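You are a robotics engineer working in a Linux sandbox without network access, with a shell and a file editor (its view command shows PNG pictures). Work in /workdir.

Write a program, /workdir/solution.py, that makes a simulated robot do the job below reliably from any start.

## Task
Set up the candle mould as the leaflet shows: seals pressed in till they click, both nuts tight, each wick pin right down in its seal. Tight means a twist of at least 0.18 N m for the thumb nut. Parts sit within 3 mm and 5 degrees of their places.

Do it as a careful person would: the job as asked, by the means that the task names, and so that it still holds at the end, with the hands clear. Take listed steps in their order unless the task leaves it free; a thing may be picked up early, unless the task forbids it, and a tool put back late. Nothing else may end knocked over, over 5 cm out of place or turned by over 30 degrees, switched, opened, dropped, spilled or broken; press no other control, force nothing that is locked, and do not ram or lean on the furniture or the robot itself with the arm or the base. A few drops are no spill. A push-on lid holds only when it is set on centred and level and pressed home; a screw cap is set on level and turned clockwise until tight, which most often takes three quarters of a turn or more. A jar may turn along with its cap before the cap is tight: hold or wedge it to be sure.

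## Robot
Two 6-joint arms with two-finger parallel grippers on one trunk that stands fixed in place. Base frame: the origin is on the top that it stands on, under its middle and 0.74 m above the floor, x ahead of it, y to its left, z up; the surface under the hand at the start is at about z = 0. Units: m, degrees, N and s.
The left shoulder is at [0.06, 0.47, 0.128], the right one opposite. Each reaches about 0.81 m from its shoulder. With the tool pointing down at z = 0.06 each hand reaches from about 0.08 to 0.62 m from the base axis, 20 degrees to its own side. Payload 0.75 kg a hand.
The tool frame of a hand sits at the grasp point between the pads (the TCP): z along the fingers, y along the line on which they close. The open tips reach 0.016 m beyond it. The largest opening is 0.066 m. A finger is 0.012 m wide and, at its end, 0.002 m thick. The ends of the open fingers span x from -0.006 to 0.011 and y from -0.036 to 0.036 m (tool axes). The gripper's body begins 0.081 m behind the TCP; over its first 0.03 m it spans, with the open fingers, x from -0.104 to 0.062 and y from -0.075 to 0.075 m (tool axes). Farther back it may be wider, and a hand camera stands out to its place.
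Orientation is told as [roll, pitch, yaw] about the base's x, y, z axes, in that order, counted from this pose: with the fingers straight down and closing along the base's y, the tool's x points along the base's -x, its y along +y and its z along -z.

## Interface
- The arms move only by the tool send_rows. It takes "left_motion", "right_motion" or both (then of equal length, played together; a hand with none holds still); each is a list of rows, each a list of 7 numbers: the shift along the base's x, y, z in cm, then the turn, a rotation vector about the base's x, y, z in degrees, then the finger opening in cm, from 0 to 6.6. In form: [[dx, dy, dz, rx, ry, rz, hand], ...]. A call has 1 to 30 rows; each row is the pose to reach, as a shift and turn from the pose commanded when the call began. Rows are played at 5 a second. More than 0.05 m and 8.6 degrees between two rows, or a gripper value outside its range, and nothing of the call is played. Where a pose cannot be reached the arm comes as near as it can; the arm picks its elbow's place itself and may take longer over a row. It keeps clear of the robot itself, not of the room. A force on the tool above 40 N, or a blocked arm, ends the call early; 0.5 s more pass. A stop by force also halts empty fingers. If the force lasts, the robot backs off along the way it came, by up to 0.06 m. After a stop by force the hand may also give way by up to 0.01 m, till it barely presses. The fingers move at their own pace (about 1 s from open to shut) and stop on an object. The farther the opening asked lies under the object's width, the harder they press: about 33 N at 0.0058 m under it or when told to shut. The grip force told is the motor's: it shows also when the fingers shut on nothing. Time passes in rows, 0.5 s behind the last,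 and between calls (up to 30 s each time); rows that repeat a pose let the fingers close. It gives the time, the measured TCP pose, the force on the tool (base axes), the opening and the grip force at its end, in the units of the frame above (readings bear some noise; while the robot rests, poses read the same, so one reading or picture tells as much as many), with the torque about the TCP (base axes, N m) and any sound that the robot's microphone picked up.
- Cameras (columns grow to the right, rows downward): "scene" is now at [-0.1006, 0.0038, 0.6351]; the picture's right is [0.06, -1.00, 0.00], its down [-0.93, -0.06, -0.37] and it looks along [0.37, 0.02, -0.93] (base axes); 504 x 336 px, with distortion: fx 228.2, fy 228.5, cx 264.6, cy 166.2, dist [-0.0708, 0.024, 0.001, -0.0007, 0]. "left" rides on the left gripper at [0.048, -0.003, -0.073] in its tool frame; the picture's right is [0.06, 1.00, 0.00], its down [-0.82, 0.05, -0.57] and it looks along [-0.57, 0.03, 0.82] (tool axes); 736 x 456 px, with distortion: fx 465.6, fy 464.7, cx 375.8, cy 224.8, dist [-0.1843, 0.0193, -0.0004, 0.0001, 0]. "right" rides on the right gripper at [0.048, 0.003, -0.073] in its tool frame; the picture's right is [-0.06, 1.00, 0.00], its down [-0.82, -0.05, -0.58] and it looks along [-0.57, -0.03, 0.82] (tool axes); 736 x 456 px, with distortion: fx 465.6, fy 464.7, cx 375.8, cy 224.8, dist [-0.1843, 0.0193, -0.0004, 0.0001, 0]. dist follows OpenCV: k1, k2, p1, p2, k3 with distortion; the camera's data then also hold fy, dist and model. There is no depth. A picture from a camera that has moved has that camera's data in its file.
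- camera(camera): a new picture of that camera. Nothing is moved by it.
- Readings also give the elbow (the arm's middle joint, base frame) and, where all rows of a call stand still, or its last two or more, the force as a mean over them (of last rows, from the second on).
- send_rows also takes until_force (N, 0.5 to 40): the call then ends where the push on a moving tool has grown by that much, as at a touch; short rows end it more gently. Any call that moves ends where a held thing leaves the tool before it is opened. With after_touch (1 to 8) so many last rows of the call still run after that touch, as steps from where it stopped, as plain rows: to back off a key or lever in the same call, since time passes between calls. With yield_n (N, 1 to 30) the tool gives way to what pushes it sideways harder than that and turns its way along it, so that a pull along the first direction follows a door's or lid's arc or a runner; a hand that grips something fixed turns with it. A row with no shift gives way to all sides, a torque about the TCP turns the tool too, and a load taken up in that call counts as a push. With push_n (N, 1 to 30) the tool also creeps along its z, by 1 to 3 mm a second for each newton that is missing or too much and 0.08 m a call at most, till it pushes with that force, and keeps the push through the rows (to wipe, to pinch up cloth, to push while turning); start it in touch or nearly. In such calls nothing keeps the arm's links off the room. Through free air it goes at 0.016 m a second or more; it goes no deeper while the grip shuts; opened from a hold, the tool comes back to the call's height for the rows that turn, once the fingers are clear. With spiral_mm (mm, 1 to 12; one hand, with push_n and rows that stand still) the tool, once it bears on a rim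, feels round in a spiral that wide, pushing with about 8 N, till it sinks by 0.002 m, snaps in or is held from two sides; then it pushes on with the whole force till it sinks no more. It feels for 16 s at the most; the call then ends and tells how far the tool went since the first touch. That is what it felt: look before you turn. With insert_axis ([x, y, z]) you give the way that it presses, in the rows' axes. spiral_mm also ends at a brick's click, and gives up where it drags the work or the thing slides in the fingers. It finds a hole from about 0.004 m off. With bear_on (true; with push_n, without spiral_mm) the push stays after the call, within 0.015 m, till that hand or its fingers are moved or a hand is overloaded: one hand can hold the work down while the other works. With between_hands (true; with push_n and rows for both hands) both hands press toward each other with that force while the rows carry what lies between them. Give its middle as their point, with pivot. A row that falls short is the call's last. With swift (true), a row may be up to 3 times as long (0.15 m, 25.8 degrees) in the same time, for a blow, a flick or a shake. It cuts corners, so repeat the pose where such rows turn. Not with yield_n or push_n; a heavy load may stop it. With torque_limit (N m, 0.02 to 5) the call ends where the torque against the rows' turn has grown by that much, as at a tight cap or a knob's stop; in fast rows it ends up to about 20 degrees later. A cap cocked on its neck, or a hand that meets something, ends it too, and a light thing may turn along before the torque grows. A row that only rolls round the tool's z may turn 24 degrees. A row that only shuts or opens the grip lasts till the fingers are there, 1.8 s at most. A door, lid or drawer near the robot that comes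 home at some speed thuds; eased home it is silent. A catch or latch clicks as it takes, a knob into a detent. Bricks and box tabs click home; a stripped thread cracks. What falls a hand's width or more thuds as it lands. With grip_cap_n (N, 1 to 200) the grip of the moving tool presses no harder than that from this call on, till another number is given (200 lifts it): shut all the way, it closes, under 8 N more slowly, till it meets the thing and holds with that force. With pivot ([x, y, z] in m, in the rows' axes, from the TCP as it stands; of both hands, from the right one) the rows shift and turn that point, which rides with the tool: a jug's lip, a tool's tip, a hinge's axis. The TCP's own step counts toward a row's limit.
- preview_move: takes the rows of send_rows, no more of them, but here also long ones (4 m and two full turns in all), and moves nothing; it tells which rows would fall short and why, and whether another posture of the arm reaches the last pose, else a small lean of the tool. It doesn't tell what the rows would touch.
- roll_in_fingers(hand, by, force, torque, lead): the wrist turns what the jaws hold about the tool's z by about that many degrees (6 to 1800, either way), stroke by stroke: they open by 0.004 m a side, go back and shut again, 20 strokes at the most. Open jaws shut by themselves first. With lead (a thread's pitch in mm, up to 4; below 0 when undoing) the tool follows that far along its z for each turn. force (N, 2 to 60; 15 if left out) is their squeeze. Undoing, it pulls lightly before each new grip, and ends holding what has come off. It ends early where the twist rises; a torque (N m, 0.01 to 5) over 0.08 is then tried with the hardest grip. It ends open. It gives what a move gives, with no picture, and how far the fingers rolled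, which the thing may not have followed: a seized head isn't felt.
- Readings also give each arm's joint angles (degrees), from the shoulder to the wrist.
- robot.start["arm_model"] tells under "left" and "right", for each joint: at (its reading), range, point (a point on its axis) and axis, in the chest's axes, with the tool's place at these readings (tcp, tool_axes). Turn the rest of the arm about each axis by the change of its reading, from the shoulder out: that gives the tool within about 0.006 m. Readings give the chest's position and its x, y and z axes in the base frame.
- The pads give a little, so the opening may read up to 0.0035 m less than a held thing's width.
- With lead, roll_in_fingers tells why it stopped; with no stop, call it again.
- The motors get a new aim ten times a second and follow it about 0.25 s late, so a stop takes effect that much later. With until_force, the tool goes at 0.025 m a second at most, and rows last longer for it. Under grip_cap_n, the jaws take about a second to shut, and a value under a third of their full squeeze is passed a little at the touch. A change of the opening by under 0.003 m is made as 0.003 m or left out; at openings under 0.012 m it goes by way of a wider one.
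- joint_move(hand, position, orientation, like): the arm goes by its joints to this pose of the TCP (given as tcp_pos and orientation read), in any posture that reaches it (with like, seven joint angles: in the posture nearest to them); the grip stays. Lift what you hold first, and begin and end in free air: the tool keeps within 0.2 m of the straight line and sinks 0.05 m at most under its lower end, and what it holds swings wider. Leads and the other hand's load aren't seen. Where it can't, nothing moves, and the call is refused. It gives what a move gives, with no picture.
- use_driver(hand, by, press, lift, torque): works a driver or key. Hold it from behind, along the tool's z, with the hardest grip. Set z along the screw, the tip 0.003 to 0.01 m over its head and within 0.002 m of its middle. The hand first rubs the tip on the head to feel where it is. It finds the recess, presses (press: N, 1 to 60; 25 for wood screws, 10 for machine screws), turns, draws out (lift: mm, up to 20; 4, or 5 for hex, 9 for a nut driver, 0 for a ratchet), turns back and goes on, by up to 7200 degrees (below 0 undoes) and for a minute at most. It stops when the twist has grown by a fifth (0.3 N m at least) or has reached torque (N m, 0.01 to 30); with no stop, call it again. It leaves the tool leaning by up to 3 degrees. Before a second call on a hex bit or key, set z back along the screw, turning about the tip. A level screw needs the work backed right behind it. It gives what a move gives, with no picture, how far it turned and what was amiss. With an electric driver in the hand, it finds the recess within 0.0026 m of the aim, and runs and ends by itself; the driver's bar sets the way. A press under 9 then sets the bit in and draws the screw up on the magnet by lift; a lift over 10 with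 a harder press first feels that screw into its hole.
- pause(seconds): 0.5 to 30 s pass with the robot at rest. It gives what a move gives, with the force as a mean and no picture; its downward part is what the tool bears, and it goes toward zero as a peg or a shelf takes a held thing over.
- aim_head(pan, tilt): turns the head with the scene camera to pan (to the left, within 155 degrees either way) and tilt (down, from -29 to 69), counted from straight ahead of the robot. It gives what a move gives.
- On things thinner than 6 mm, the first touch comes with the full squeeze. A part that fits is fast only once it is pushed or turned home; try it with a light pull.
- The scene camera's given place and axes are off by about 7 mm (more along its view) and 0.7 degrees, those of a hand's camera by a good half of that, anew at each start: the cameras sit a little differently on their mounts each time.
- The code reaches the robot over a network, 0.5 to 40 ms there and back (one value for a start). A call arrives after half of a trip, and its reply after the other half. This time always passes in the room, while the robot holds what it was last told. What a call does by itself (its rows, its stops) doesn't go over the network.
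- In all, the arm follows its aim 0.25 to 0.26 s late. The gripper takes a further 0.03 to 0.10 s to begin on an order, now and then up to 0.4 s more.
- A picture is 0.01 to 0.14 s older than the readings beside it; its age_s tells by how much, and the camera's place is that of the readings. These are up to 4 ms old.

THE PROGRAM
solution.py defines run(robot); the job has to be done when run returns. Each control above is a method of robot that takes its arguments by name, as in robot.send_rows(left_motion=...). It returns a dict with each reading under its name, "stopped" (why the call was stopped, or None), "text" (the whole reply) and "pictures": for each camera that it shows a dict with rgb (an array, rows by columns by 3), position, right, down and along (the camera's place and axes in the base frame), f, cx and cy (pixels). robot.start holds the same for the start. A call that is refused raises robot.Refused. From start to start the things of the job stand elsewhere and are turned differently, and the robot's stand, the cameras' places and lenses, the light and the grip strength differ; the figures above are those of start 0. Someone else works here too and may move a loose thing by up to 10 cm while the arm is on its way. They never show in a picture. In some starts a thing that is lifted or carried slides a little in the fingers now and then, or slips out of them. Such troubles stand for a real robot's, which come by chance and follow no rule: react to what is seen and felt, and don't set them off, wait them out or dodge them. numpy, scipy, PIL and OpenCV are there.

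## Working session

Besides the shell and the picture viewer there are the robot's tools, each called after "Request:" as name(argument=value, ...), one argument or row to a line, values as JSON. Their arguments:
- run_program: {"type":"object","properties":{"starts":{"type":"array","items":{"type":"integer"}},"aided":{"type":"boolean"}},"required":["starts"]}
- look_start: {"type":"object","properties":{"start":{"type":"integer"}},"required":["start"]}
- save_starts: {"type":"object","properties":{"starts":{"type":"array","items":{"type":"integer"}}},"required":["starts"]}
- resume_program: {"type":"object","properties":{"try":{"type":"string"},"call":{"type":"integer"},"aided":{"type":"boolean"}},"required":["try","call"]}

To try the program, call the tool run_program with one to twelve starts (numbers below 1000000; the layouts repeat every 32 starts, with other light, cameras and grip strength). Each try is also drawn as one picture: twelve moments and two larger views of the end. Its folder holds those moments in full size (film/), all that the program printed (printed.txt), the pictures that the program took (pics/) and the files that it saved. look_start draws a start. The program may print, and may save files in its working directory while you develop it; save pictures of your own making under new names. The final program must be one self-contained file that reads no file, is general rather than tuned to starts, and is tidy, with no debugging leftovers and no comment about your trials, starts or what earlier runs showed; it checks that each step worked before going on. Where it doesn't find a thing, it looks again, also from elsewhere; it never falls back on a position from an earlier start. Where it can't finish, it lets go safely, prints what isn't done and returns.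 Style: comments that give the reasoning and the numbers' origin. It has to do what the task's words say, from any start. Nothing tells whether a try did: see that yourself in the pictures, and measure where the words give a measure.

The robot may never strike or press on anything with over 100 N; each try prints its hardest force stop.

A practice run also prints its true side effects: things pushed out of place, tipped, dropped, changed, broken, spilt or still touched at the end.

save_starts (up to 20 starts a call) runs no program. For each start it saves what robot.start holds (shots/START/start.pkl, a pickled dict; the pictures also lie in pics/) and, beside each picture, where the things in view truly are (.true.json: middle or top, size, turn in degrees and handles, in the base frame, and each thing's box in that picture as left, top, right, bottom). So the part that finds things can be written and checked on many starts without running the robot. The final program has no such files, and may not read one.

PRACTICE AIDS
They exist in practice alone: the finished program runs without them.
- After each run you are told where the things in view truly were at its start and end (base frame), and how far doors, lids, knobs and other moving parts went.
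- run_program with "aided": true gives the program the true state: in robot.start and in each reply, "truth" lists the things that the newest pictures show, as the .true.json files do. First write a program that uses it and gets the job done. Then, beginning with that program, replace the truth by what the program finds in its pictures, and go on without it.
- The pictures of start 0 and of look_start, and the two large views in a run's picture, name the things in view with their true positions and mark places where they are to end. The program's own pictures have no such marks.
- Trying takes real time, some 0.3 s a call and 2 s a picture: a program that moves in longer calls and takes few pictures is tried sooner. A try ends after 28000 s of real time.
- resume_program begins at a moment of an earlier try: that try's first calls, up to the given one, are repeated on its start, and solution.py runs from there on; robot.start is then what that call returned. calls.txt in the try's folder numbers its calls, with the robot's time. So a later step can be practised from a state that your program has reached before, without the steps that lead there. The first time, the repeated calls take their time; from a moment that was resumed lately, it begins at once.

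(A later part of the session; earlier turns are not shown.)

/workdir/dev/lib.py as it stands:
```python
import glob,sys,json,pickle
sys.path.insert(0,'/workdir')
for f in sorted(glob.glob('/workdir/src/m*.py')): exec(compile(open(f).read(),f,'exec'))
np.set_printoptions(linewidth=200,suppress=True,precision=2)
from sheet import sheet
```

```bash
cd /workdir; cat src/m5_see.py src/m6_eyes.py
```

```text
# ---------------------------------------------------------------------------
# Pictures
# ---------------------------------------------------------------------------

def ramp(x, a, b):
    return np.clip((x - a) / (b - a), 0, 1)


def colour_cues(image):
    """Maps from 0 to 255 of how red, green, ... each pixel is. Hues are log ratios of the
    channels, which shading leaves alone, and the wooden top sets the white balance."""
    red, green, blue = cv2.split(np.log(image + 5))
    warm, cool = red - green, blue - green
    wood = ((warm > 0.1) & (warm < 0.6) & (cool < -0.25) & (cool > -0.9) & (green > 4))[::4, ::4]
    if wood.mean() > 0.1:
        warm += 0.26 - np.median(warm[::4, ::4][wood])
        cool -= 0.39 + np.median(cool[::4, ::4][wood])
    cues = {"red": ramp(warm, 0.45, 0.75),
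            "green": ramp(warm, 0.08, -0.06) * ramp(cool, 0.25, 0.12),
            "blue": ramp(cool, -0.05, 0.2) * ramp(warm, 0, -0.12),
            "yellow": ramp(cool, -0.58, -0.85) * ramp(warm, 0.75, 0.55),
            "white": ramp(cool, -0.32, -0.2) * ramp(warm, -0.05, 0.03) * ramp(green, 4, 4.4),
            "dark": ramp((red + green + blue) / 3, 5.6, 1.6)}
    return {name: np.uint8(cue * 255) for name, cue in cues.items()}


class View:
    """A picture with the camera's pose; `depth` tells where the robot itself is in the way."""

    def __init__(self, picture, at, slack=5 * MM):
        """slack is how far off its place the view may show a thing."""
        self.pose, self.slack, self.dist = at, slack, picture["dist"]
        self.rgb = picture["rgb"]  # DEV
        self.focal = np.array([picture["f"], picture["fy"]])
        self.centre = np.array([picture["cx"], picture["cy"]])
        image = cv2.GaussianBlur(np.float32(picture["rgb"]), (0, 0), 0.8)
        self.size = np.array(image.shape[1::-1])
        self.depth = np.full(image.shape[:2], 255, np.uint8)       # centimetres
        self.cues = {**colour_cues(image), "any": image}

    def depths(self, P):
        return (P - self.pose[:3, 3]) @ self.pose[:3, 2]

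    def sharpness(self, P):
        """How much the view counts at these points: fully from 1.2 pixels a millimetre on, and
        less where it grazes the table."""
        ray = self.pose[:3, 3] - P
        distance = np.linalg.norm(ray, axis=-1)
        return np.float32(np.minimum(self.focal[0] / 1200 / distance, 1) * ramp(ray[..., 2] / distance, 0.1, 0.8))

    def project(self, P):
        L = apply(inverse(self.pose), P)
        z = np.maximum(L[..., 2], 1e-4)
        x, y = L[..., 0] / z, L[..., 1] / z
        k1, k2, p1, p2, _ = self.dist
        r = np.minimum(x * x + y * y, 2)          # the lens model holds no farther out
        g = 1 + k1 * r + k2 * r * r
        return np.stack([x * g + 2 * p1 * x * y + p2 * (r + 2 * x * x),
                         y * g + 2 * p2 * x * y + p1 * (r + 2 * y * y)], -1) * self.focal + self.centre

    @staticmethod
    def sample(image, uv, how=cv2.INTER_LINEAR):
        """uv has the shape (rows, columns, 2)."""
        return np.float32(cv2.remap(image, np.float32(uv), None, how, borderMode=cv2.BORDER_REPLICATE))

    def block(self, polygon, depth=0.0, grow=0):
        layer = np.full_like(self.depth, 255)
        corners, level = np.int32(np.clip(polygon, -9000, 9000)), int(depth * 100)
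        cv2.fillPoly(layer, [corners], level)
        cv2.polylines(layer, [corners], True, level, 2 * grow + 1)
        np.minimum(self.depth, layer, out=self.depth)

    def block_balls(self, balls):
        depths = self.depths(balls[:, :3])
        for k in np.argsort(-depths):
            uv = self.project(balls[k, :3])
            if depths[k] > 0.05 and np.abs(uv - self.centre).max() < 600:
                radius = int(self.focal[0] * balls[k, 3] / depths[k]) + 1
                cv2.circle(self.depth, np.int32(uv).tolist(), radius, int(depths[k] * 100), -1)

    def shows(self, P, others=()):
        """Which points are in the picture and hidden neither by the robot nor by other parts."""
        uv, z = self.project(P), self.depths(P)
        seen = (z > 0.03) & ((uv > 4) & (uv < self.size - 5)).all(1)
        column, row = np.int32(uv[seen]).T
        seen[seen] = self.depth[row, column] > 100 * z[seen]
        seen[seen] = ~hidden(P[seen], self.pose[:3, 3], others)
        return seen

    def contrast(self, cue, inner, outer):
        """From 0 to 1: how much stronger the cue is at the inner pixels than at the outer."""
        image = self.cues["dark" if cue == "shade" else cue]
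        a, b = self.sample(image, inner), self.sample(image, outer)
        if cue == "any":
            return np.minimum(10 * np.abs(a - b).sum(-1) / ((a + b).sum(-1) + 30), 1)
        return np.clip((a - b) / {"dark": 25, "shade": 8}.get(cue, 150), 0, 1)


# ---------------------------------------------------------------------------
# The edges by which a part is known. An edge is a cue and an array of rows: a point, the
# edge's direction there, and a point on the side where the cue is strong.
# ---------------------------------------------------------------------------

def edge_rows(P, direction, inner):
    return np.hstack(np.broadcast_arrays(P, direction, inner))


def circle(r, z, x=0.0, outside=False):
    P, out = Cylinder(r, z, z, x).loop()
    return edge_rows(P + z * UP, np.cross(UP, out), P + z * UP + out * (MM if outside else -MM))


def flanks(rod, eye):
    """The two straight sides of a cylinder's outline."""
    d = eye[:2] - (rod.x, 0)
    half = np.arccos(min(rod.r / norm(d), 1))
    z = np.linspace(rod.z0 + MM, rod.z1 - MM, min(int((rod.z1 - rod.z0) / (2.5 * MM)), 16))
    axis = np.outer(z, UP) + (rod.x, 0, 0)
    return np.vstack([edge_rows(axis + about_z(np.arctan2(d[1], d[0]) + a)[:, 0] * rod.r, UP, axis)
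                      for a in (half, -half)])


def outline(solid, eye):
    """Where a solid's silhouette runs: between a face that is seen and one that is not."""
    P, out = solid.loop()
    facing = ((eye - P) * out).sum(1) > 0
    inner = P.mean(0) + UP * (solid.z0 + solid.z1) / 2
    rows = [edge_rows(P + z * UP, np.cross(UP, out), inner)[facing != seen]
            for z, seen in ((solid.z1, eye[2] > solid.z1), (solid.z0, eye[2] < solid.z0))]
    return np.vstack(rows + ([flanks(solid, eye)] if isinstance(solid, Cylinder) else []))


def bore(r, z0, z1, x, eye):
    """The outline of what is seen through a hole in a plate: each rim where the sight line
    passes inside the other."""
    rows = []
    for z, other in ((z0, z1), (z1, z0)):
        rim = circle(r, z, x, outside=True)
        through = rim[:, :2] + (eye[:2] - rim[:, :2]) * (other - z) / (eye[2] - z)
        rows.append(rim[np.linalg.norm(through - (x, 0), axis=1) < r])
    return np.vstack(rows)


def clear_of(rows, solids, eye, beyond=0.0, grow=0.5 * MM):
    """The rows whose sight lines, drawn on `beyond` the edge, meet none of the solids."""
    for solid in solids:
        rows = rows[~solid.hides(rows[:, :3] + beyond * (rows[:, :3] - eye), eye, grow)]
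    return rows


def joint_outline(solids, eye):
    """The silhouette of several solids together."""
    return np.vstack([clear_of(outline(s, eye), [o for o in solids if o is not s], eye, 1, 0) for s in solids])


def edges_of(part, eye):
    """The edges that an eye, given in the part's frame, sees of it. The sizes are those of the
    edges as they show, bevels included, fitted to pictures from all sides."""
    above = bool(eye[2] > part.height)
    if part.kind == "base":
        slab, *posts = part.solids
        sockets = np.vstack([circle(r + 1.8 * MM, BASE_TOP, x) for r, x in zip(TUBE_R, SOCKET_X)])
        return [("green", clear_of(outline(slab, eye), posts, eye, 1, 1.5 * MM)),
                ("shade", clear_of(sockets, posts, eye, 0, 1.5 * MM)),
                ("any", np.vstack([flanks(Cylinder(POST_R, 0.03, 0.149, post.x), eye) for post in posts]))]
    if part.kind == "seal":
        flange, plug = Cylinder(part.r + 0.8 * MM, 0, 15.5 * MM), Cylinder(part.r - 2.7 * MM, 15.5 * MM, 24.5 * MM)
        return [("red", joint_outline([flange, plug], eye))] + above * [("dark", circle(1.65 * MM, 18.15 * MM))]
    if part.kind == "tube":
        # Polished steel mirrors its surroundings: only the rim stands out, and the inside is
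        # dark only while the lower end is shut.
        # From farther than 0.2 m the rim's outer edge blurs into the inner, and its glare
        # narrows the opening by a pixel.
        distance = norm(eye - part.height * UP)
        glare = 5 * MM * distance ** 2
        rim = [("any" if part.held or part.placed else "dark", circle(part.r - 2 * MM - glare, part.height))]
        rim += (distance < 0.2) * [("any", circle(part.r, part.height))]
        return above * rim + part.held * [("any", outline(part.solids[0], eye)[::2])]
    if part.kind == "pan":
        walls = [Box((-111, 111), y, (0, 22)) for y in ((-29, -26), (26, 29))]
        walls += [Box(x, (-29, 29), (0, 22)) for x in ((-111, -84), (84, 111))]
        holes = np.vstack([bore(r - 2.33 * MM, 4 * MM, 7.8 * MM, x, eye) for r, x in zip(TUBE_R, SOCKET_X)])
        return [("blue", outline(Box((-111, 111), (-28.85, 28.85), (0, 21)), eye)),
                ("any", clear_of(holes, walls, eye)[::1 + 3 * part.placed])]
    if part.kind == "bridge":
        holes = [circle(1.9 * MM, 12.8 * MM, x) for x in SOCKET_X]
        holes += [circle(4.3 * MM, 14 * MM, x) for x in (-POST_X, POST_X) if not part.placed]
        return [("yellow", outline(part.solids[0], eye))] + above * [("dark", np.vstack(holes))]
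    if part.kind == "nut":
        # The brass top may glint white, or stand against the yellow bridge.
        knurl = outline(Cylinder(13.3 * MM, 5.5 * MM, part.height), eye)
        return [("yellow", knurl[::2]), ("any", knurl[1::2]), ("any", circle(13.2 * MM, part.height)[::2]),
                ("any" if part.held or part.placed else "dark", circle(4 * MM, part.height))]
    if part.kind == "pin":
        head = [Cylinder(6.75 * MM, 114 * MM, 130 * MM), Cylinder(5.1 * MM, 130 * MM, part.height)]
        shaft = flanks(Cylinder(1.5 * MM, 4 * MM, 110 * MM), eye)
        return [("dark", joint_outline(head, eye))] + part.held * [("any", clear_of(shaft, head, eye))]
    t = np.linspace(0, 1, 24)[:, None]
    corners = np.array([(-0.21, 0, 0.15), (-0.21, 0, 0), (0.21, 0, 0), (0.21, 0, 0.15)])
    return [("white", np.vstack([edge_rows(a + t * (b - a), b - a, (0, 0, 0.1)) for a, b in zip(corners, corners[1:])]))]


def carried(rows, M):
    return np.hstack([apply(M, rows[:, :3]), rows[:, 3:6] @ M[:3, :3].T, apply(M, rows[:, 6:])])


def edges_in(view, parts, others):
    """The edges of some parts that the view shows, in the base frame, and what share they are
    of those that it would show with nothing in the way."""
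    found, total = [], 1e-9
    for part in parts:
        rest = [p for p in others if p is not part]
        for cue, rows in edges_of(part, apply(inverse(part.pose), view.pose[:3, 3])):
            total += len(rows)
            rows = carried(rows, part.pose @ np.diag([1, part.squash, 1, 1]))
            rows = rows[view.shows(rows[:, :3], rest)]
            if len(rows):
                found.append((cue, rows))
    return found, sum(len(rows) for _, rows in found) / total


# ---------------------------------------------------------------------------
# Fitting edges to a picture
# ---------------------------------------------------------------------------

class Fit:
    """Moves edges as one body till they lie on the picture's. The motion is a twist in `frame`:
    first searched for over +-spread, then refined under a prior of +-sigma. Afterwards `motion`
    is that motion in the base frame, `support` the share of the edges that the picture bears
    out (`supports` edge by edge) and `information` the inverse covariance of the twist."""

    def __init__(self, view, edges, frame, sigma, spread, reaches=(4, 3, 2, 2)):
        self.view, self.frame, self.count = view, frame, sum(len(rows) for _, rows in edges)
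        self.x, self.support, self.information = np.zeros(6), 0.0, np.zeros((6, 6))
        self.supports = []
        if self.count >= 8:
            self.rows = carried(np.vstack([rows for _, rows in edges]), inverse(frame))
            ends = np.cumsum([0] + [len(rows) for _, rows in edges])
            self.groups = [(cue, slice(a, b)) for (cue, _), a, b in zip(edges, ends, ends[1:])]
            self.search(np.array(spread, float))
            for reach in reaches:
                self.refine(np.array(sigma), reach)
            uv, normal, _ = self.lay()
            borne = self.contrast(uv[:, None], normal[:, None], 1.8)[:, 0] * self.snug
            self.support, self.supports = borne.mean(), [borne[rows].mean() for _, rows in self.groups]
        self.motion = frame @ twist(self.x) @ inverse(frame)

    def lay(self):
        """The edge points' pixels, their outward normals, and pixel motion per unit of twist."""
        at = lambda P, x: self.view.project(apply(self.frame @ twist(x), P))
        P = self.rows[:, :3]
        uv = at(P, self.x)
        along = at(P + 1e-5 * self.rows[:, 3:6], self.x) - uv
        normal = along[:, ::-1] * (1, -1) / (np.linalg.norm(along, axis=1, keepdims=True) + 1e-15)
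        inward = at(P + 0.01 * (self.rows[:, 6:] - P), self.x) - uv
        normal *= np.where((normal * inward).sum(1) > 0, -1, 1)[:, None]
        return uv, normal, np.stack([at(P, self.x + d) - uv for d in 1e-6 * np.eye(6)], -1) / 1e-6

    def contrast(self, uv, normal, width):
        return np.vstack([self.view.contrast(cue, uv[rows] - width * normal[rows], uv[rows] + width * normal[rows])
                          for cue, rows in self.groups])

    def search(self, spread):
        """Tries a grid of twists, as fine as 1500 tries allow, then finer ones round the best."""
        while spread.any():
            uv, normal, J = self.lay()
            pixels = spread * np.sqrt((J ** 2).sum(1).mean(0))
            width = 1.5
            while np.prod(2 * np.ceil(pixels / width) + 1) > 1500:
                width *= 1.2
            steps = np.ceil(pixels / width).astype(int)
            grid = np.array(list(itertools.product(*[np.arange(-n, n + 1) / max(n, 1) for n in steps])))
            score = self.contrast(uv[:, None] + (J @ (grid * spread).T).transpose(0, 2, 1), normal[:, None], width).mean(0)
            self.x = self.x + spread * grid[np.argmax(score - 0.01 * (grid ** 2).sum(1))]
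            spread = np.minimum(1.5 * spread / np.maximum(steps, 1), 0.7 * spread) * (width > 2)

    def refine(self, sigma, reach):
        """Each point looks `reach` pixels along its normal for the steepest change of colour
        that has the right cue; the twist is then solved for with outliers weighted down."""
        uv, normal, J = self.lay()
        J = (J * normal[:, :, None]).sum(1)
        t = np.arange(-reach - 1, reach + 1.1, 0.5)
        line = uv[:, None] + t[:, None] * normal[:, None]
        profile = sum(self.view.sample(self.view.cues["any"], line + k * normal[:, None, ::-1] * (1, -1)) for k in (-1, 0, 1)) / 3
        slope = np.linalg.norm(profile[:, 2:] - profile[:, :-2], axis=2)
        before, peak, after = slope[:, :-2], slope[:, 1:-1], slope[:, 2:]
        cue = 0.1 + 0.9 * self.contrast(line[:, 2:-2], normal[:, None], 1.8)
        merit = ((peak >= before) & (peak > after)) * np.sqrt(peak) * cue * np.exp(-(t[2:-2] / reach) ** 2)
        best = np.arange(len(uv)), merit.argmax(1)
        a, b, c = before[best], peak[best], after[best]
        offset = t[2:-2][best[1]] + np.clip(0.25 * (a - c) / (a - 2 * b + c - 1e-6), -0.5, 0.5)
        trust = (merit[best] > 0) * np.minimum(b / 5, 1) * np.sqrt(cue[best])
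        step = np.zeros(6)
        for _ in range(4):
            w = trust / (1 + ((offset - J @ step) / (0.3 * reach)) ** 2)      # per square pixel
            self.information = J.T @ (J * w[:, None])
            step = np.linalg.solve(self.information + np.diag(sigma ** -2.0),
                                   J.T @ (w * offset) - self.x / sigma ** 2)
        self.x = self.x + step
        # Real edges lie within half a pixel and 0.2 mm of the model's.
        play = 0.5 + 0.2 * MM * self.view.focal[0] / norm(apply(self.frame, self.rows[:, :3].mean(0)) - self.view.pose[:3, 3])
        self.snug = (merit[best] > 0) * np.exp(-0.5 * ((offset - J @ step) / play) ** 2)
        self.found, self.normal, self.w, self.left = uv + offset[:, None] * normal, normal, w, offset - J @ step  # DEV
# ---------------------------------------------------------------------------
# Cameras and calibration
# ---------------------------------------------------------------------------

# The hand cameras' usual places on the tool, averaged over many start readings.
MOUNT = {"left": twist(np.array([0.0481, -0.0028, -0.075, -0.4902, -0.4614, 1.4596])),
         "right": twist(np.array([0.0481, 0.0029, -0.075, -0.4691, -0.4979, 1.5744]))}
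MOUNT_SIGMA = np.array([2.5 * MM, 2.5 * MM, 4.5 * MM] + [0.3 * DEG] * 3)
# Corners of the +y finger as its own camera sees them (tool frame, y from the pad): from the
# root along the inner edge, across the tip and back along the outer edge.
FINGER_CORNERS = MM * np.array([(-21.3, 5.47, -39.88), (-1.34, -0.02, 15.67), (6.47, -0.03, 15.55),
                                (9.68, 5.08, 9.45), (19.15, 24.86, -37.28)])


def finger_corners(opening):
    return [(FINGER_CORNERS + (0, opening / 2, 0)) * (1, side, 1) for side in (1, -1)]


def finger_edges(opening):
    rows = []
    for c in finger_corners(opening):
        for a, b, t in ((c[1], c[0], np.linspace(0.06, 0.98, 24)), (c[1], c[2], np.linspace(0.15, 0.85, 8)),
                        (c[3], c[4], np.linspace(0.06, 0.98, 24))):
            rows.append(edge_rows(a + t[:, None] * (b - a), b - a, c.mean(0)))
    return np.vstack(rows)


def hide_fingers(view, tool, opening):
    for c, side in zip(finger_corners(opening), (1, -1)):
        uv = view.project(apply(tool, c))
        # Behind the outer edge the finger's carriage runs on to the picture's border.
        view.block(np.vstack([uv[:-1], uv[-1] + (0, -12), uv[-1] + (900 * side, -100), (uv[0, 0] + 900 * side, 2000),
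                              uv[0] + 5 * (uv[0] - uv[1])]), grow=5)


def arm_balls(arm):
    """The arm and its gripper as overlapping balls; the first ten are its foot."""
    points, _, tool = skeleton(arm.shoulder, arm.q())
    chain = [(points[0] * (1, 1, 0.1), 0.1), (points[0], 0.06), (points[2], 0.06), (points[4], 0.045),
             (apply(tool, (-0.015, 0, -0.1)), 0.095), (tool[:3, 3], 0.04)]
    return np.vstack([np.linspace(np.r_[a, r], np.r_[b, s], 10) for (a, r), (b, s) in zip(chain, chain[1:])])


POLE = np.linspace((-0.01, 0, 0.01, 0.04), (-0.09, 0, 0.55, 0.025), 25)


class Sighting:
    """The base as fitted in one picture of a hand camera."""

    def __init__(self, arm, q_read, in_camera, fit):
        self.arm, self.q_read, self.in_camera, self.support = arm, q_read, in_camera, fit.support
        # What the model of the arm leaves unexplained is about 0.3 mm and 0.06 degrees.
        jitter = np.diag([0.3 * MM] * 3 + [0.06 * DEG] * 3) ** 2
        self.information = np.linalg.inv(np.linalg.inv(fit.information + np.eye(6)) + jitter)
        self.misfit = 0.0


def carry_twist(M):
    """Turns a small twist in the frame M into one in the outer frame."""
    R = M[:3, :3]
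    return np.block([[R, np.cross(M[:3, 3], R.T).T], [0 * R, R]])


def calibrate(arms, sightings, base):
    """The hands lie off their readings as if each joint had a fixed offset and each shoulder
    sat a little askew. Finds these errors and the cameras' mounts so that all sightings show
    the base in one place, level on the top, and returns that place. The spreads of the errors
    are those seen over many calibrations."""
    offset_prior = np.diag((np.array([1, 0.5, 0.5, 2.5, 1.5, 2.5]) * DEG) ** -2)
    shoulder_prior = np.diag(np.array([5 * MM, 4 * MM, 3 * MM, 0.35 * DEG, 0.3 * DEG, 1e-5]) ** -2)
    base_prior = np.diag(np.array([0.1, 0.1, 0.2 * MM, 0.02 * DEG, 0.02 * DEG, 1]) ** -2)
    for _ in range(8):
        priors = [(base_prior, untwist(inverse(upright(*base[:2, 3], yaw_of(base))) @ base))]
        for arm in arms:
            priors += [(offset_prior, arm.offset), (shoulder_prior, untwist(inverse(arm.nominal) @ arm.shoulder)),
                       (arm.mount_information, untwist(inverse(arm.mount_by_fingers) @ arm.mount))]
        H, g = block_diag(*[W for W, _ in priors]), np.concatenate([W @ x for W, x in priors])
        for s in sightings:
            arm, q = s.arm, s.q_read + s.arm.offset
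            camera = inverse(base) @ arm.tool(q) @ arm.mount
            miss = untwist(camera @ s.in_camera)
            J, first = np.zeros((6, len(g))), 6 + 18 * arms.index(arm)
            J[:, :6] = -np.eye(6)
            J[:, first:first + 18] = np.hstack([jacobian(inverse(base) @ arm.shoulder, q, np.zeros(3)),
                                                carry_twist(inverse(base) @ arm.shoulder), carry_twist(camera)])
            s.misfit = np.sqrt(miss @ s.information @ miss / 6)
            weighted = J.T @ s.information / (1 + (s.misfit / 2) ** 2)
            H, g = H + weighted @ J, g + weighted @ miss
        step = -np.linalg.solve(H, g).reshape(-1, 6)
        base = base @ twist(step[0])
        for arm, (joints, shoulder, mount) in zip(arms, step[1:].reshape(-1, 3, 6)):
            arm.offset = arm.offset + joints
            arm.shoulder, arm.mount = arm.shoulder @ twist(shoulder), arm.mount @ twist(mount)
    return base


def fit_mount(arm, pictures):
    """Places a hand camera by the open fingers in its pictures."""
    tries = []
    for picture, opening in pictures:
        view = View(picture, MOUNT[arm.hand])
        rows = finger_edges(opening)
        tries.append(Fit(view, [("dark", rows[view.shows(rows[:, :3])])], view.pose, MOUNT_SIGMA,
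                         (8 * MM, 8 * MM, 14 * MM, 0, 0, 0)))
    best = max(tries, key=lambda fit: fit.support)
    good = best.support > 0.5
    # The fingers moving one way in the camera's frame is the camera moving the other.
    arm.mount = arm.mount_by_fingers = MOUNT[arm.hand] @ inverse(twist(best.x * good))
    arm.mount_information = best.information * good + np.diag(MOUNT_SIGMA ** -2)
    return best
```

```bash
cd /workdir; cat src/m7_search.py dev/an.py dev/devtail.py build.py; tail -n 12 dev/p1a.txt dev/p1b.txt | cut -c1-200
```

```text
# ---------------------------------------------------------------------------
# Finding things on the table
# ---------------------------------------------------------------------------

CELL = 2.5 * MM
TABLE = np.stack(np.meshgrid(np.arange(-0.12, 0.72, CELL), np.arange(-0.66, 0.66, CELL), [0.0],
                             indexing="ij"), -1)[:, :, 0]
# The cue that a thing fills its footprint with, and the height at which it does.
MARK = {"base": ("green", 14 * MM), "leaflet": ("white", 0), "seal": ("red", 15 * MM),
        "tube": ("dark", 75 * MM), "pan": ("blue", 12 * MM), "bridge": ("yellow", 10 * MM),
        "nut": ("yellow", 12 * MM), "pin": ("dark", 127 * MM)}
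# How things stand, where it isn't flat on the table: the pins in their block, the leaflet leaning.
STANCE = {"pin": pose(p=(0, 0, 5 * MM)), "leaflet": pose(about_x(-30 * DEG))}


def plan_view(views, cue, height, screens):
    """A cue from 0 to 1 on a level plane, averaged over the views; and how well each cell is seen."""
    total, weight = np.zeros((2, *TABLE.shape[:2]), np.float32)
    for view in views:
        P = TABLE + height * UP
        seen = np.float32(view.shows(P.reshape(-1, 3), screens).reshape(P.shape[:2]))
        value = view.sample(view.cues[cue], view.project(P)) / 255
        if cue == "dark":
            # Exposure differs from picture to picture, so darkness counts against the surroundings.
            around = cv2.blur(value * seen, (31, 31)) / (cv2.blur(seen, (31, 31)) + 1e-3)
            value = np.clip((value - around) / 0.12, 0, 1)
        seen *= view.sharpness(P)
        total, weight = total + seen * value, weight + seen
    return total / (weight + 1e-6), weight


def candidates(part, stance, marks, seen, area, count):
    """The poses at which the part's footprint is best filled and its surroundings empty."""
    solid = part.solids[-1 if part.kind == "pin" else 0]
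    shape, yaws = apply(stance, solid.corners()), np.arange(-180, 0, 4) * DEG
    if part.kind == "leaflet":
        # Only its lower margin lies on the table, and it faces the robot.
        shape, yaws = Box((-210, 210), (0, 20), (0, 0)).corners(), np.arange(-125, -54, 3) * DEG
    half = int(np.linalg.norm(shape[:, :2], axis=1).max() / CELL) + 5
    marks = np.where(seen > 0, marks, 0.2).astype(np.float32)
    best, best_yaw = np.full(marks.shape, -1.0), np.zeros(marks.shape)
    for yaw in [0] if part.round and tilt_of(stance) < 0.1 else yaws:
        inside = np.zeros((2 * half + 1,) * 2, np.float32)
        cells = (shape @ about_z(yaw).T)[:, 1::-1] / CELL + half
        cv2.fillConvexPoly(inside, cv2.convexHull(np.int32(cells * 16)), 1, shift=4)
        band = cv2.dilate(inside, cv2.getStructuringElement(cv2.MORPH_ELLIPSE, (7, 7))) - inside
        match = cv2.filter2D(marks, -1, inside / inside.sum() - band / band.sum())
        best, best_yaw = np.maximum(best, match), np.where(match > best, yaw, best_yaw)
    found, best = [], best * area
    for _ in range(count):
        i, j = np.unravel_index(best.argmax(), best.shape)
        if best[i, j] > 0.15:
            found.append(upright(*TABLE[i, j, :2], best_yaw[i, j]))
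        cv2.circle(best, (int(j), int(i)), min(half, 14), -1, -1)
    return found


def appraise(part, at, views, others):
    """Slides the part over the table, from `at` to where the four best views show it. Returns how
    well they bear it out (0 to 1), how much they count together, and the pose."""
    trial = copy.copy(part)
    trial.pose, others = at, [p for p in others if p is not part]
    looks = []
    for view in views:
        if view.shows(apply(at, part.corners)).any():
            edges, share = edges_in(view, [trial], others)
            looks += [(share ** 2 * float(view.sharpness(trial.middle())), view, edges)] * (share > 0.3)
    if not looks:
        return 0.0, 0.0, at
    looks = sorted(looks, key=lambda look: -look[0])[:4]
    frame = upright(*trial.middle()[:2], yaw_of(at))
    turning = 0.0 if part.round and tilt_of(at) < 0.1 else 3 * DEG
    fits = []
    for _, view, edges in looks:
        spread = np.array([view.slack, view.slack, 0, 0, 0, turning])
        fits.append(Fit(view, edges, frame, spread + 1e-5, spread))
    weight, support = np.array([look[0] for look in looks]), np.array([fit.support for fit in fits])
    x = np.average([fit.x for fit in fits], axis=0, weights=weight * support ** 4 + 1e-9)
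    return weight @ support / (weight.sum() + 0.01), weight.sum(), frame @ twist(x) @ inverse(frame) @ at


def overlap(a, b):
    """Whether two parts would stand in each other."""
    def pierces(p, q):
        P = apply(inverse(q.pose) @ p.pose, p.balls[:, :3])
        return any(solid.contains(P, -1.5 * MM).any() for solid in q.solids)
    return norm(a.middle() - b.middle()) < 10 * MM or pierces(a, b) or pierces(b, a)


def search(wanted, views, known, area, proof):
    """Gives the wanted parts, all of one kind, the poses within `area` that the views bear out
    best. A find needs views that count `proof` together. Parts that aren't found keep the
    pose None; likely places that want a closer look are returned."""
    kind = wanted[0].kind
    stance, screens = STANCE.get(kind, np.eye(4)), [p for p in known if p.kind == "leaflet"]
    marks, seen = plan_view(views, *MARK[kind], screens)
    offers, hints, known = [], [], list(known)
    for part in {part.size: part for part in wanted}.values():
        for spot in candidates(part, stance, marks, seen, area, {"tube": 10, "pin": 14, "nut": 8}.get(kind, 4)):
            # Pan and bridge look alike from either end but for their holes. The base is laid
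            # out, and the leaflet faces the robot, with x to the robot's right.
            for flip in (0, np.pi) if kind in ("pan", "bridge") else (0,):
                at = spot @ pose(about_z(flip)) @ stance
                if not any(norm(other.middle()[:2] - at[:2, 3]) < 12 * MM for other in known):
                    offers.append((*appraise(part, at, views, known), part.size))
    for support, weight, at, size in sorted(offers, key=lambda offer: -offer[0]):
        part = next((p for p in wanted if p.size == size and p.pose is None), None)
        trial = copy.copy(wanted[0] if part is None else part)
        trial.pose = at
        free = not any(overlap(trial, other) for other in known)
        NOTE("offer", kind, size, support, weight, at, free)  # DEV
        if part is not None and free and support > (0.4 + 0.25 * proof if weight > proof else 0.3):
            if weight > proof:
                part.pose = at
                known.append(part)
            else:
                hints.append(trial.middle())
    return hints
from lib import *
exec(open('/workdir/dev/aid.py').read().split('RISE=')[0])
class Run:
    def __init__(s,name):
        s.dir=glob.glob(f'/workdir/runs/{name}')[0]; s.log,s.notes=pickle.load(open(s.dir+'/log.pkl','rb')); s.files={}
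        for cam in('scene','left','right'):
            F=sorted(glob.glob(f'{s.dir}/pics/*_{cam}.png'),key=lambda f:int(f.split('/')[-1].split('_')[0])); I=[i for i,e in enumerate(s.log) if cam in (e[2].get('pictures') or {})]
            s.files.update({(i,cam):f for i,f in zip(I,F)})
    def truth(s,i):
        T=s.log[i][2].get('truth') or []; return T if isinstance(T,list) else T['things']
    def reading(s,i):
        while 'left_tcp_pos' not in s.log[i][2]: i-=1
        return s.log[i][2]
    def picture(s,i):
        cam,p=next(iter(s.log[i][2]['pictures'].items())); return cam,{**p,'rgb':cv2.imread(s.files[i,cam])[:,:,::-1].copy()}
    def view(s,i):
        cam,p=s.picture(i); n=next(n for n in s.notes if n[0]==i and n[1]=='view'); v=View(p,n[3]); v.tool=n[4]; v.cam=cam; v.i=i
        if cam!='scene': v.opening=s.reading(i)[cam+'_opening']; hide_fingers(v,v.tool,v.opening)
        return v
    def gauge(s):
        c=[n for n in s.notes if n[1]=='calibration']
        if not c: return np.eye(4)
        for i in range(len(s.log)):
            b=[p for p in parts_from_truth(s.truth(i)) if p.kind=='base']
            if b: return c[-1][4]@inverse(b[0].pose)
        return np.eye(4)
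def tw(x): return '(%s|%s)'%(' '.join('%.1f'%v for v in x[:3]/MM),' '.join('%.1f'%v for v in x[3:]/DEG))
def timeline(r,lo=0,hi=99999,skip=()):
    G=inverse(r.gauge())
    def versus(i,name,at):
        while i>0 and not r.truth(i): i-=1
        kind,size=next((v for k,v in NAMES.items() if Part(*v).name==name),(None,None))
        if kind is None: return ''
        m=apply(G@at,(0,0,Part(kind,size).height/2)); T=[t for t in r.truth(i) if NAMES.get(t['name'])==(kind,size)]
        if not T: return 'no truth'
        t=min(T,key=lambda t:norm(m-t['centre'])); return 'err %s tilt %.1f/%s'%(((m-t['centre'])/MM).round(1),tilt_of(at)/DEG,t['tilt'])
    for n in r.notes:
        i,k,a=n[0],n[1],n[2:]
        if not lo<=i<=hi or k in skip or k in('follow','offer','view'): continue
        t='%d %.0fs %s'%(i,r.reading(i)['time'],k)
        if k=='settle': print(t,a[1],tw(a[2]))
        elif k=='calibration': print(t,' '.join('%s%.1f/%.2f'%(h[0],m,s) for h,m,s in a[0]),[(o/DEG).round(1).tolist() for o,_,_ in a[1]])
        elif k=='find': print(t,'missing',a[0],'hints',np.round(a[1],2).tolist())
        elif k=='plan': print('==',t,a[0],'cost %.1f'%a[1],*a[2:5],a[5][:3,3].round(3))
        elif k=='measure': print(t,a[0],'flip %.0f sup %.2f n %d'%a[1:4],'moved',tw(gap(a[5],a[4])),versus(i,a[0],a[4]))
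        elif k=='grip': print(t,a[0],'short %.1f F %.0f'%(a[1]/MM,a[2]))
        elif k=='grasp': print(t,'sup %.2f n %d'%a[1:3],tw(a[3]),versus(i,a[0],a[4]))
        elif k=='local': print(t,'sup %.2f n %d'%a[1:3],tw(a[3]))
        elif k=='stage': print(t,'%.0f'%(a[1]/MM),tw(a[2]),a[3],r.log[i][2].get('heard',''))
        elif k=='mould': print(t,tw(a[0]),'sup %.2f n %d'%a[1:3])
        elif k=='seated': print(t,a[0],'sup %.2f n %d'%a[1:3],tw(a[3]))
        elif k=='gone': print(t,'%.2f w %.2f'%a[:2],tw(a[2]))
        elif k=='poke': print(t,tw(a[0]),a[1])
        elif k=='wrench': print(t,'%.0f %.2f'%(a[0]/DEG,a[1]),end='; ')
        elif k=='stroke': print(t,a[0],'z %.1f turn %.0f'%(a[1]/MM,a[2]/DEG),*a[3:])
        else: print(t,*a)
def pics(r,idx,cols=3,scale=.7,out='/workdir/v/a.png'):
    ims=[]
    for i in idx:
        cam,p=r.picture(i); im=cv2.resize((255*(p['rgb'][:,:,::-1]/255.)**.75).astype(np.uint8),(736,456)); cv2.putText(im,'%d %s'%(i,cam),(4,20),0,.7,(0,255,255),2); ims.append(im)
    sheet(ims,cols,out,scale)
if __name__=='__main__':
    r=Run(sys.argv[1]); a=[int(x) for x in sys.argv[2:4]]; timeline(r,*a,skip=sys.argv[4].split(',') if len(sys.argv)>4 else ())

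# ---- development wrapper ----
import pickle, time, traceback, os, sys
np.set_printoptions(linewidth=250,suppress=True,precision=2)
class Rec:
    def __init__(s,r):
        s.r=r; s.start=r.start; s.Refused=r.Refused; s.log=[('start',{},s.slim(r.start))]; s.notes=[]; s.trace=open('trace.txt','w')
    def slim(s,r):
        r={k:v for k,v in r.items() if k!='text'}
        if r.get('pictures'): r['pictures']={c:{k:v for k,v in p.items() if k!='rgb'} for c,p in r['pictures'].items()}
        return r
    def dump(s):
        pickle.dump((s.log,s.notes),open('log.pkl','wb'))
    def note(s,*a):
        s.notes.append((len(s.log)-1,)+a)
        if a[0] in('plan','find','trouble'): s.dump()
        if a[0] in('plan','trouble'): print(len(s.log)-1,a[:6],'cpu %.0f'%time.process_time(),file=s.trace,flush=True)
    def __getattr__(s,name):
        f=getattr(s.r,name)
        def g(**k):
            try: r=f(**k)
            except s.Refused as e: s.log.append((name,k,{'refused':str(e)})); print('REFUSED',name,e); raise
            s.log.append((name,k,s.slim(r)))
            if r.get('stopped') and 'torque grew' not in r['stopped']: print('  [%d]'%(len(s.log)-1),r['stopped'][:150])
            if r.get('heard') and r['heard']!='snap': print('  [%d] heard'%(len(s.log)-1),r['heard'])
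            return r
        return g
def run(robot):
    global NOTE
    rec=Rec(robot); t=time.time(); NOTE=rec.note
    try: main(rec)
    except Exception: traceback.print_exc(file=sys.stdout)
    finally:
        rec.dump(); print('real %.0f cpu %.0f calls %d'%(time.time()-t,time.process_time(),len(rec.log)))
import sys,glob,re
src='\n\n'.join(open(f).read() for f in sorted(glob.glob('/workdir/src/m*.py')))
if sys.argv[1]=='final':
    src='\n'.join(l for l in src.split('\n') if not l.endswith('# DEV'))
else:
    src='import os\nos.environ["OPENBLAS_NUM_THREADS"]="1"\n'+src+'\nmain=globals().get("run")\n'+open('/workdir/dev/devtail.py').read()+''.join(open('/workdir/dev/'+f).read() for f in sys.argv[2:])
open('/workdir/solution.py','w').write(src); compile(src,'solution.py','exec'); print(len(src.split('\n')),'lines')
==> dev/p1a.txt <==
8 ss:l30/1 ms:l10/0 ls:l20/0 st:r20/0 mt:l10/0 lt:l20/0 pp:r10/11>r10/2 bb:r0/1 nn:r0/1 nn:r0/9>l0/2 pp:l-65/0 pk0 pp:l-60/0 pk0 pp:l-55/1 pk0  minc 4 rows 737 40s
10 ss:l30/1 ms:l-10/0 ls:r-30/0 st:l-10/0 mt:l10/0 lt:l20/0 pp:r-10/9>r0/2 bb:r0/1 nn:r0/1 nn:r0/9>l0/2 pp:l-65/0 pk0 pp:l-60/0 pk0 pp:l-55/1 pk0  minc 4 rows 771 40s
12 ss:r40/1 ms:l10/0 ls:l20/0 st:l-10/0 mt:l10/0 lt:l20/0 pp:r10/2 bb:r0/1 nn:r0/1 nn:r0/9>l0/2 pp:l-65/0 pk0 pp:l-60/0 pk0 pp:l-55/1 pk0  minc 4 rows 708 39s
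14 ss:l-30/1 ms:l-10/0 ls:l20/0 st:r20/0 mt:l0/0 lt:l20/0 pp:r10/2 bb:r10/2 nn:r0/1 nn:l-20/9>l0/1 pp:l-60/0 pk0 pp:l-60/0 pk0 pp:l-55/1 pk0  minc 4 rows 611 49s
16 ss:l-30/1 ms:l0/0 ls:l20/0 st:r30/0 mt:l0/0 lt:l30/2 pp:r10/11>r10/2 bb:r0/1 nn:r0/1 nn:r0/8>l0/1 pp:l-60/0 pk0 pp:l-60/0 pk0 pp:l-55/1 pk0  minc 4 rows 724 47s
18 ss:l-20/1 ms:l-10/0 ls:l20/0 st:r20/0 mt:l0/0 lt:l30/1 pp:r30/9>r-10/2 bb:r0/1 nn:r0/1 nn:r0/8>l0/1 pp:l-60/0 pk0 pp:l-60/0 pk0 pp:l-55/1 pk0  minc 11 rows 713 56s
20 ss:l30/1 ms:l0/0 ls:l20/0 st:r20/0 mt:l10/0 lt:l20/0 pp:r0/2 bb:r0/1 nn:r0/1 nn:r20/9>l0/1 pp:l-65/0 pk0 pp:l-60/0 pk0 pp:l-55/1 pk0  minc 4 rows 680 40s
22 ss:l30/1 ms:l0/0 ls:l20/0 st:l-10/0 mt:r10/0 lt:l20/0 pp:r0/2 bb:r0/1 nn:r0/1 nn:r0/9>l0/2 pp:l-65/0 pk0 pp:l-60/0 pk0 pp:l-55/1 pk0  minc 4 rows 699 37s
24 ss:l-20/1 ms:l0/0 ls:l20/0 st:l-10/0 mt:r0/0 lt:l20/0 pp:r0/2 bb:r0/1 nn:r0/1 nn:r0/9>l0/2 pp:l-65/0 pk0 pp:l-60/0 pk0 pp:l-55/1 pk0  minc 4 rows 710 38s
26 ss:l-30/1 ms:l0/0 ls:l-20/1 st:r30/0 mt:l0/0 lt:l0/0 pp:r-20/2 bb:r-20/3 nn:r0/5 nn:l10/8>l0/1 pp:l-60/0 pk0 pp:l-60/0 pk0 pp:l-55/1 pk0  minc 4 rows 628 41s
28 ss:l20/1 ms:l-10/1 ls:l20/0 st:l0/0 mt:l10/0 lt:l20/0 pp:r-20/11>r10/2 bb:r0/1 nn:r0/1 nn:r0/9>l0/2 pp:l-65/0 pk0 pp:l-60/0 pk0 pp:l-55/1 pk0  minc 4 rows 713 40s
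30 ss:l30/1 ms:l0/0 ls:l20/0 st:l-10/0 mt:l10/0 lt:l20/0 pp:r10/2 bb:r0/1 nn:r0/1 nn:r20/10>l0/1 pp:l-65/0 pk0 pp:l-60/0 pk0 pp:l-55/1 pk0  minc 4 rows 684 46s

==> dev/p1b.txt <==
layout 9 lacks leaflet
9 ss:l-30/1 ms:l-20/0 ls:l20/0 st:l0/0 mt:l10/0 lt:l10/0 pp:r30/10>l-10/2 bb:r10/2 nn:r0/1 nn:r0/9>l0/2 pp:l-60/0 pk0 pp:l-60/0 pk0 pp:l-55/1 pk0  minc 4 rows 738 41s
11 ss:l30/1 ms:l-10/1 ls:l20/0 st:l-10/0 mt:l10/0 lt:l20/0 pp:r0/2 bb:r0/1 nn:r0/1 nn:r20/10>l0/1 pp:l-65/0 pk0 pp:l-60/0 pk0 pp:l-55/1 pk0  minc 4 rows 690 45s
13 ss:r40/1 ms:l20/0 ls:l20/0 st:l-10/0 mt:l10/0 lt:l20/0 pp:r10/5 bb:r0/1 nn:r0/1 nn:r-20/10>l0/2 pp:l-65/0 pk0 pp:l-60/0 pk0 pp:l-55/1 pk0  minc 4 rows 700 42s
15 ss:l30/1 ms:l0/0 ls:l20/0 st:l-10/0 mt:r30/1 lt:r10/0 pp:r10/2 bb:r0/1 nn:r0/1 nn:r0/9>l0/2 pp:l-65/0 pk0 pp:l-60/0 pk0 pp:l-55/1 pk0  minc 4 rows 678 40s
17 ss:l-30/1 ms:l-20/0 ls:l20/0 st:r20/0 mt:r20/0 lt:l10/0 pp:r-20/2 bb:r10/2 nn:r0/1 nn:r0/9>l0/2 pp:l-60/0 pk0 pp:l-60/0 pk0 pp:l-55/1 pk0  minc 4 rows 699 36s
19 ss:l30/1 ms:l20/1 ls:l20/0 st:l0/0 mt:r20/0 lt:l20/0 pp:r0/2 bb:r0/1 nn:r0/1 nn:r0/9>l0/2 pp:l-65/0 pk0 pp:l-60/0 pk0 pp:l-55/1 pk0  minc 4 rows 739 37s
21 ss:l20/1 ms:l0/0 ls:l20/0 st:l-20/0 mt:l0/0 lt:l0/0 pp:r20/3 bb:r20/3 nn:r0/1 nn:r0/9>l0/2 pp:l-60/0 pk0 pp:l-60/0 pk0 pp:l-55/1 pk0  minc 4 rows 600 40s
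23 ss:l-20/1 ms:l0/0 ls:l20/0 st:l-10/0 mt:l10/0 lt:l20/0 pp:r0/2 bb:r0/1 nn:r0/1 nn:r0/9>l0/2 pp:l-65/0 pk0 pp:l-60/0 pk0 pp:l-55/1 pk0  minc 4 rows 710 41s
layout 25 lacks leaflet
25 ss:l-30/1 ms:l0/0 ls:l20/0 st:l-10/0 mt:l0/0 lt:l0/0 pp:l-20/4 bb:r-20/3 nn:r0/1 nn:l20/9>l0/1 pp:l-60/0 pk0 pp:l-60/0 pk0 pp:l-55/1 pk0  minc 4 rows 570 42s
27 ss:l-30/1 ms:l0/0 ls:l20/0 st:l-10/0 mt:l0/0 lt:l0/0 pp:r20/3 bb:r-20/3 nn:r0/2 nn:r0/9>l0/2 pp:l-60/0 pk0 pp:l-60/0 pk0 pp:l-55/1 pk0  minc 4 rows 624 39s
```

```bash
cd /workdir/dev; ls ../runs | tail -5; python3 an.py 021_start12 0 400 find,gone 2>&1 | cut -c1-170 | head -130
```

```text
020_start4
020_start7
020_start8
021_start12
021_start3
41 89s calibration l0.5/0.86 l0.6/0.88 l0.6/0.88 l0.8/0.79 l0.3/0.88 r1.3/0.81 r1.0/0.85 r0.6/0.89 r0.7/0.70 r0.4/0.84 [[-0.7, 0.2, -0.0, 0.8, 0.3, 1.5], [0.7, -0.1, -0.0
== 53 132s plan small seal cost 0.8 True right 40 [0.3  0.02 0.01]
57 149s measure small seal flip 0 sup 0.73 n 71 moved (0.3 -1.2 -1.1|0.0 0.0 -0.0) err [ 0.2 -1.4 -1.6] tilt 0.0/0
61 155s settle 2 (-0.5 -0.5 1.7|-0.2 0.1 0.3)
62 156s grip small seal short 27.4 F 26
64 159s trouble the fingers did not close on the small seal
== 66 159s plan small seal cost 0.8 True right 40 [0.3  0.02 0.01]
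68 163s measure small seal flip 0 sup 0.01 n 59 moved (7.7 -3.8 -1.6|-0.0 -0.0 0.0) err [-23.   34.8  -2.1] tilt 0.0/0
73 172s trouble the small seal was not where it had been seen
== 75 172s plan small seal cost 0.5 True right 30 [0.3  0.02 0.01]
79 183s measure small seal flip 0 sup 0.92 n 40 moved (0.4 -1.3 -0.9|0.0 -0.0 0.0) err [ 0.3 -1.1 -1.4] tilt 0.0/0
82 187s settle 1 (0.3 0.4 1.6|0.1 -0.1 0.2)
83 188s grip small seal short -0.6 F 33
86 194s grasp sup 0.62 n 59 (-0.6 0.4 1.1|0.4 -0.4 -0.2) err [ 0.3 -0.5 -2.1] tilt 0.8/1
86 194s grasp sup 0.63 n 57 (0.3 0.2 -0.1|0.1 -4.7 -0.0) err [ 0.3 -1.2 -1.4] tilt 4.7/1
86 194s local sup 0.79 n 59 (0.3 -0.4 0.3|-0.0 -0.0 0.0)
87 196s settle 0 (-0.0 -0.3 0.6|-0.0 0.2 -0.2)
88 198s stage 0 (-0.3 -0.0 -2.6|0.0 0.1 -0.1) [5.3, 6.9, 20.6] snap
93 205s mould (0.0 -0.4 0.1|0.0 0.0 -0.1) sup 0.75 n 211
93 205s seated small seal sup 0.94 n 46 (-0.0 -0.2 -1.6|0.0 -0.0 0.0)
== 101 205s plan medium seal cost 0.2 True left 10 [ 0.3  -0.03  0.01]
104 214s measure medium seal flip 0 sup 0.97 n 74 moved (-0.3 0.8 0.0|0.0 -0.0 0.0) err [-0.3  1.  -0.5] tilt 0.0/0
108 220s settle 2 (-0.3 0.5 0.3|0.1 -0.0 -0.1)
109 221s grip medium seal short 5.4 F 33
113 231s grasp sup 0.87 n 62 (-0.6 0.3 -0.8|0.0 -0.1 -0.0) err [-0.8  1.  -0.8] tilt 0.2/0
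113 231s grasp sup 0.88 n 60 (-0.1 0.3 -1.0|0.1 -1.7 -0.0) err [-0.9  1.2 -0.7] tilt 1.7/0
113 231s local sup 0.82 n 71 (-0.2 0.6 0.3|0.0 -0.0 -0.1)
115 234s settle 1 (-0.0 0.2 0.7|0.2 0.1 -0.1)
116 236s stage 0 (-0.8 0.5 0.1|0.1 0.2 -0.0) [-4.5, 8.0, 18.7] 
123 251s mould (0.3 0.3 -0.2|0.1 0.0 0.0) sup 0.72 n 206
123 251s seated medium seal sup 0.94 n 50 (-0.2 0.0 -1.2|-0.0 -0.0 -0.0)
== 127 251s plan large seal cost 0.5 True left 30 [ 0.3  -0.08  0.01]
130 259s measure large seal flip 0 sup 0.92 n 84 moved (-0.8 0.4 -0.1|0.0 -0.0 -0.0) err [-0.9 -0.1 -0.6] tilt 0.0/0
135 266s settle 3 (-0.5 -0.4 -0.1|-0.1 0.1 0.1)
136 268s grip large seal short 6.6 F 32
140 276s grasp sup 0.78 n 68 (0.3 -0.5 -1.5|0.3 0.4 -0.2) err [-1.4  2.3  0. ] tilt 0.8/0
140 276s grasp sup 0.78 n 67 (0.1 -0.5 -1.9|0.3 1.7 -0.3) err [-1.5  2.5  0.5] tilt 1.9/0
140 276s local sup 0.82 n 40 (0.3 0.4 -0.2|0.0 -0.0 -0.3)
149 285s settle 8 (-0.3 -0.6 0.8|-0.1 0.0 -0.2)
150 288s stage 0 (-1.3 1.4 1.7|0.2 0.1 -0.3) [-3.8, 7.3, 23.3] 
158 307s mould (-0.2 -0.2 -1.1|0.1 -0.0 0.2) sup 0.71 n 257
== 159 307s plan large seal cost 0.4 True left 30 [ 0.3  -0.08  0.01]
163 318s grasp sup 0.61 n 67 (-1.1 -0.0 -0.3|-0.3 -0.8 0.2) err [-1.2  1.5  0.1] tilt 0.9/6
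163 318s grasp sup 0.83 n 68 (-0.5 0.0 -1.2|-0.2 -4.8 0.1) err [-1.3  1.7  0.5] tilt 4.6/6
163 318s local sup 0.76 n 43 (0.0 -0.5 0.1|0.0 0.0 -0.1)
164 320s settle 0 (-0.3 0.0 0.6|0.3 0.1 0.2)
165 322s stage 0 (-0.2 0.6 2.6|0.2 -0.2 -0.3) [-3.0, 5.3, 23.7] 
173 341s mould (0.1 0.1 -1.2|0.1 -0.0 0.2) sup 0.72 n 255
== 174 341s plan large seal cost 0.4 True left 30 [ 0.3  -0.08  0.01]
178 352s grasp sup 0.61 n 68 (-0.7 -0.1 -0.8|-0.1 -1.3 0.0) err [-0.9  1.9  0.8] tilt 1.2/8
178 352s grasp sup 0.80 n 68 (0.5 -0.0 -0.3|0.1 -7.6 -0.1) err [-0.8  1.8 -0.3] tilt 7.5/8
178 352s local sup 0.85 n 43 (0.2 0.5 0.1|0.0 -0.0 -0.4)
184 358s settle 5 (-0.1 -0.1 0.3|-0.2 -0.1 -0.2)
185 361s stage 0 (-0.3 0.9 2.8|0.2 -0.4 -0.7) [-4.1, 8.9, 23.1] 
193 378s mould (0.0 0.2 -1.0|0.1 -0.0 0.0) sup 0.70 n 254
194 378s trouble no grip gets the large seal to its seat
196 381s trouble no grip gets the large seal to its seat
198 384s trouble no grip gets the large seal to its seat
200 387s trouble no grip gets the large seal to its seat
202 390s trouble no grip gets the large seal to its seat
204 393s trouble no grip gets the large seal to its seat
206 396s trouble no grip gets the large seal to its seat
208 400s trouble no grip gets the large seal to its seat
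210 402s trouble no grip gets the large seal to its seat
212 405s trouble no grip gets the large seal to its seat
214 408s trouble no grip gets the large seal to its seat
216 411s trouble no grip gets the large seal to its seat
218 414s trouble no grip gets the large seal to its seat
```

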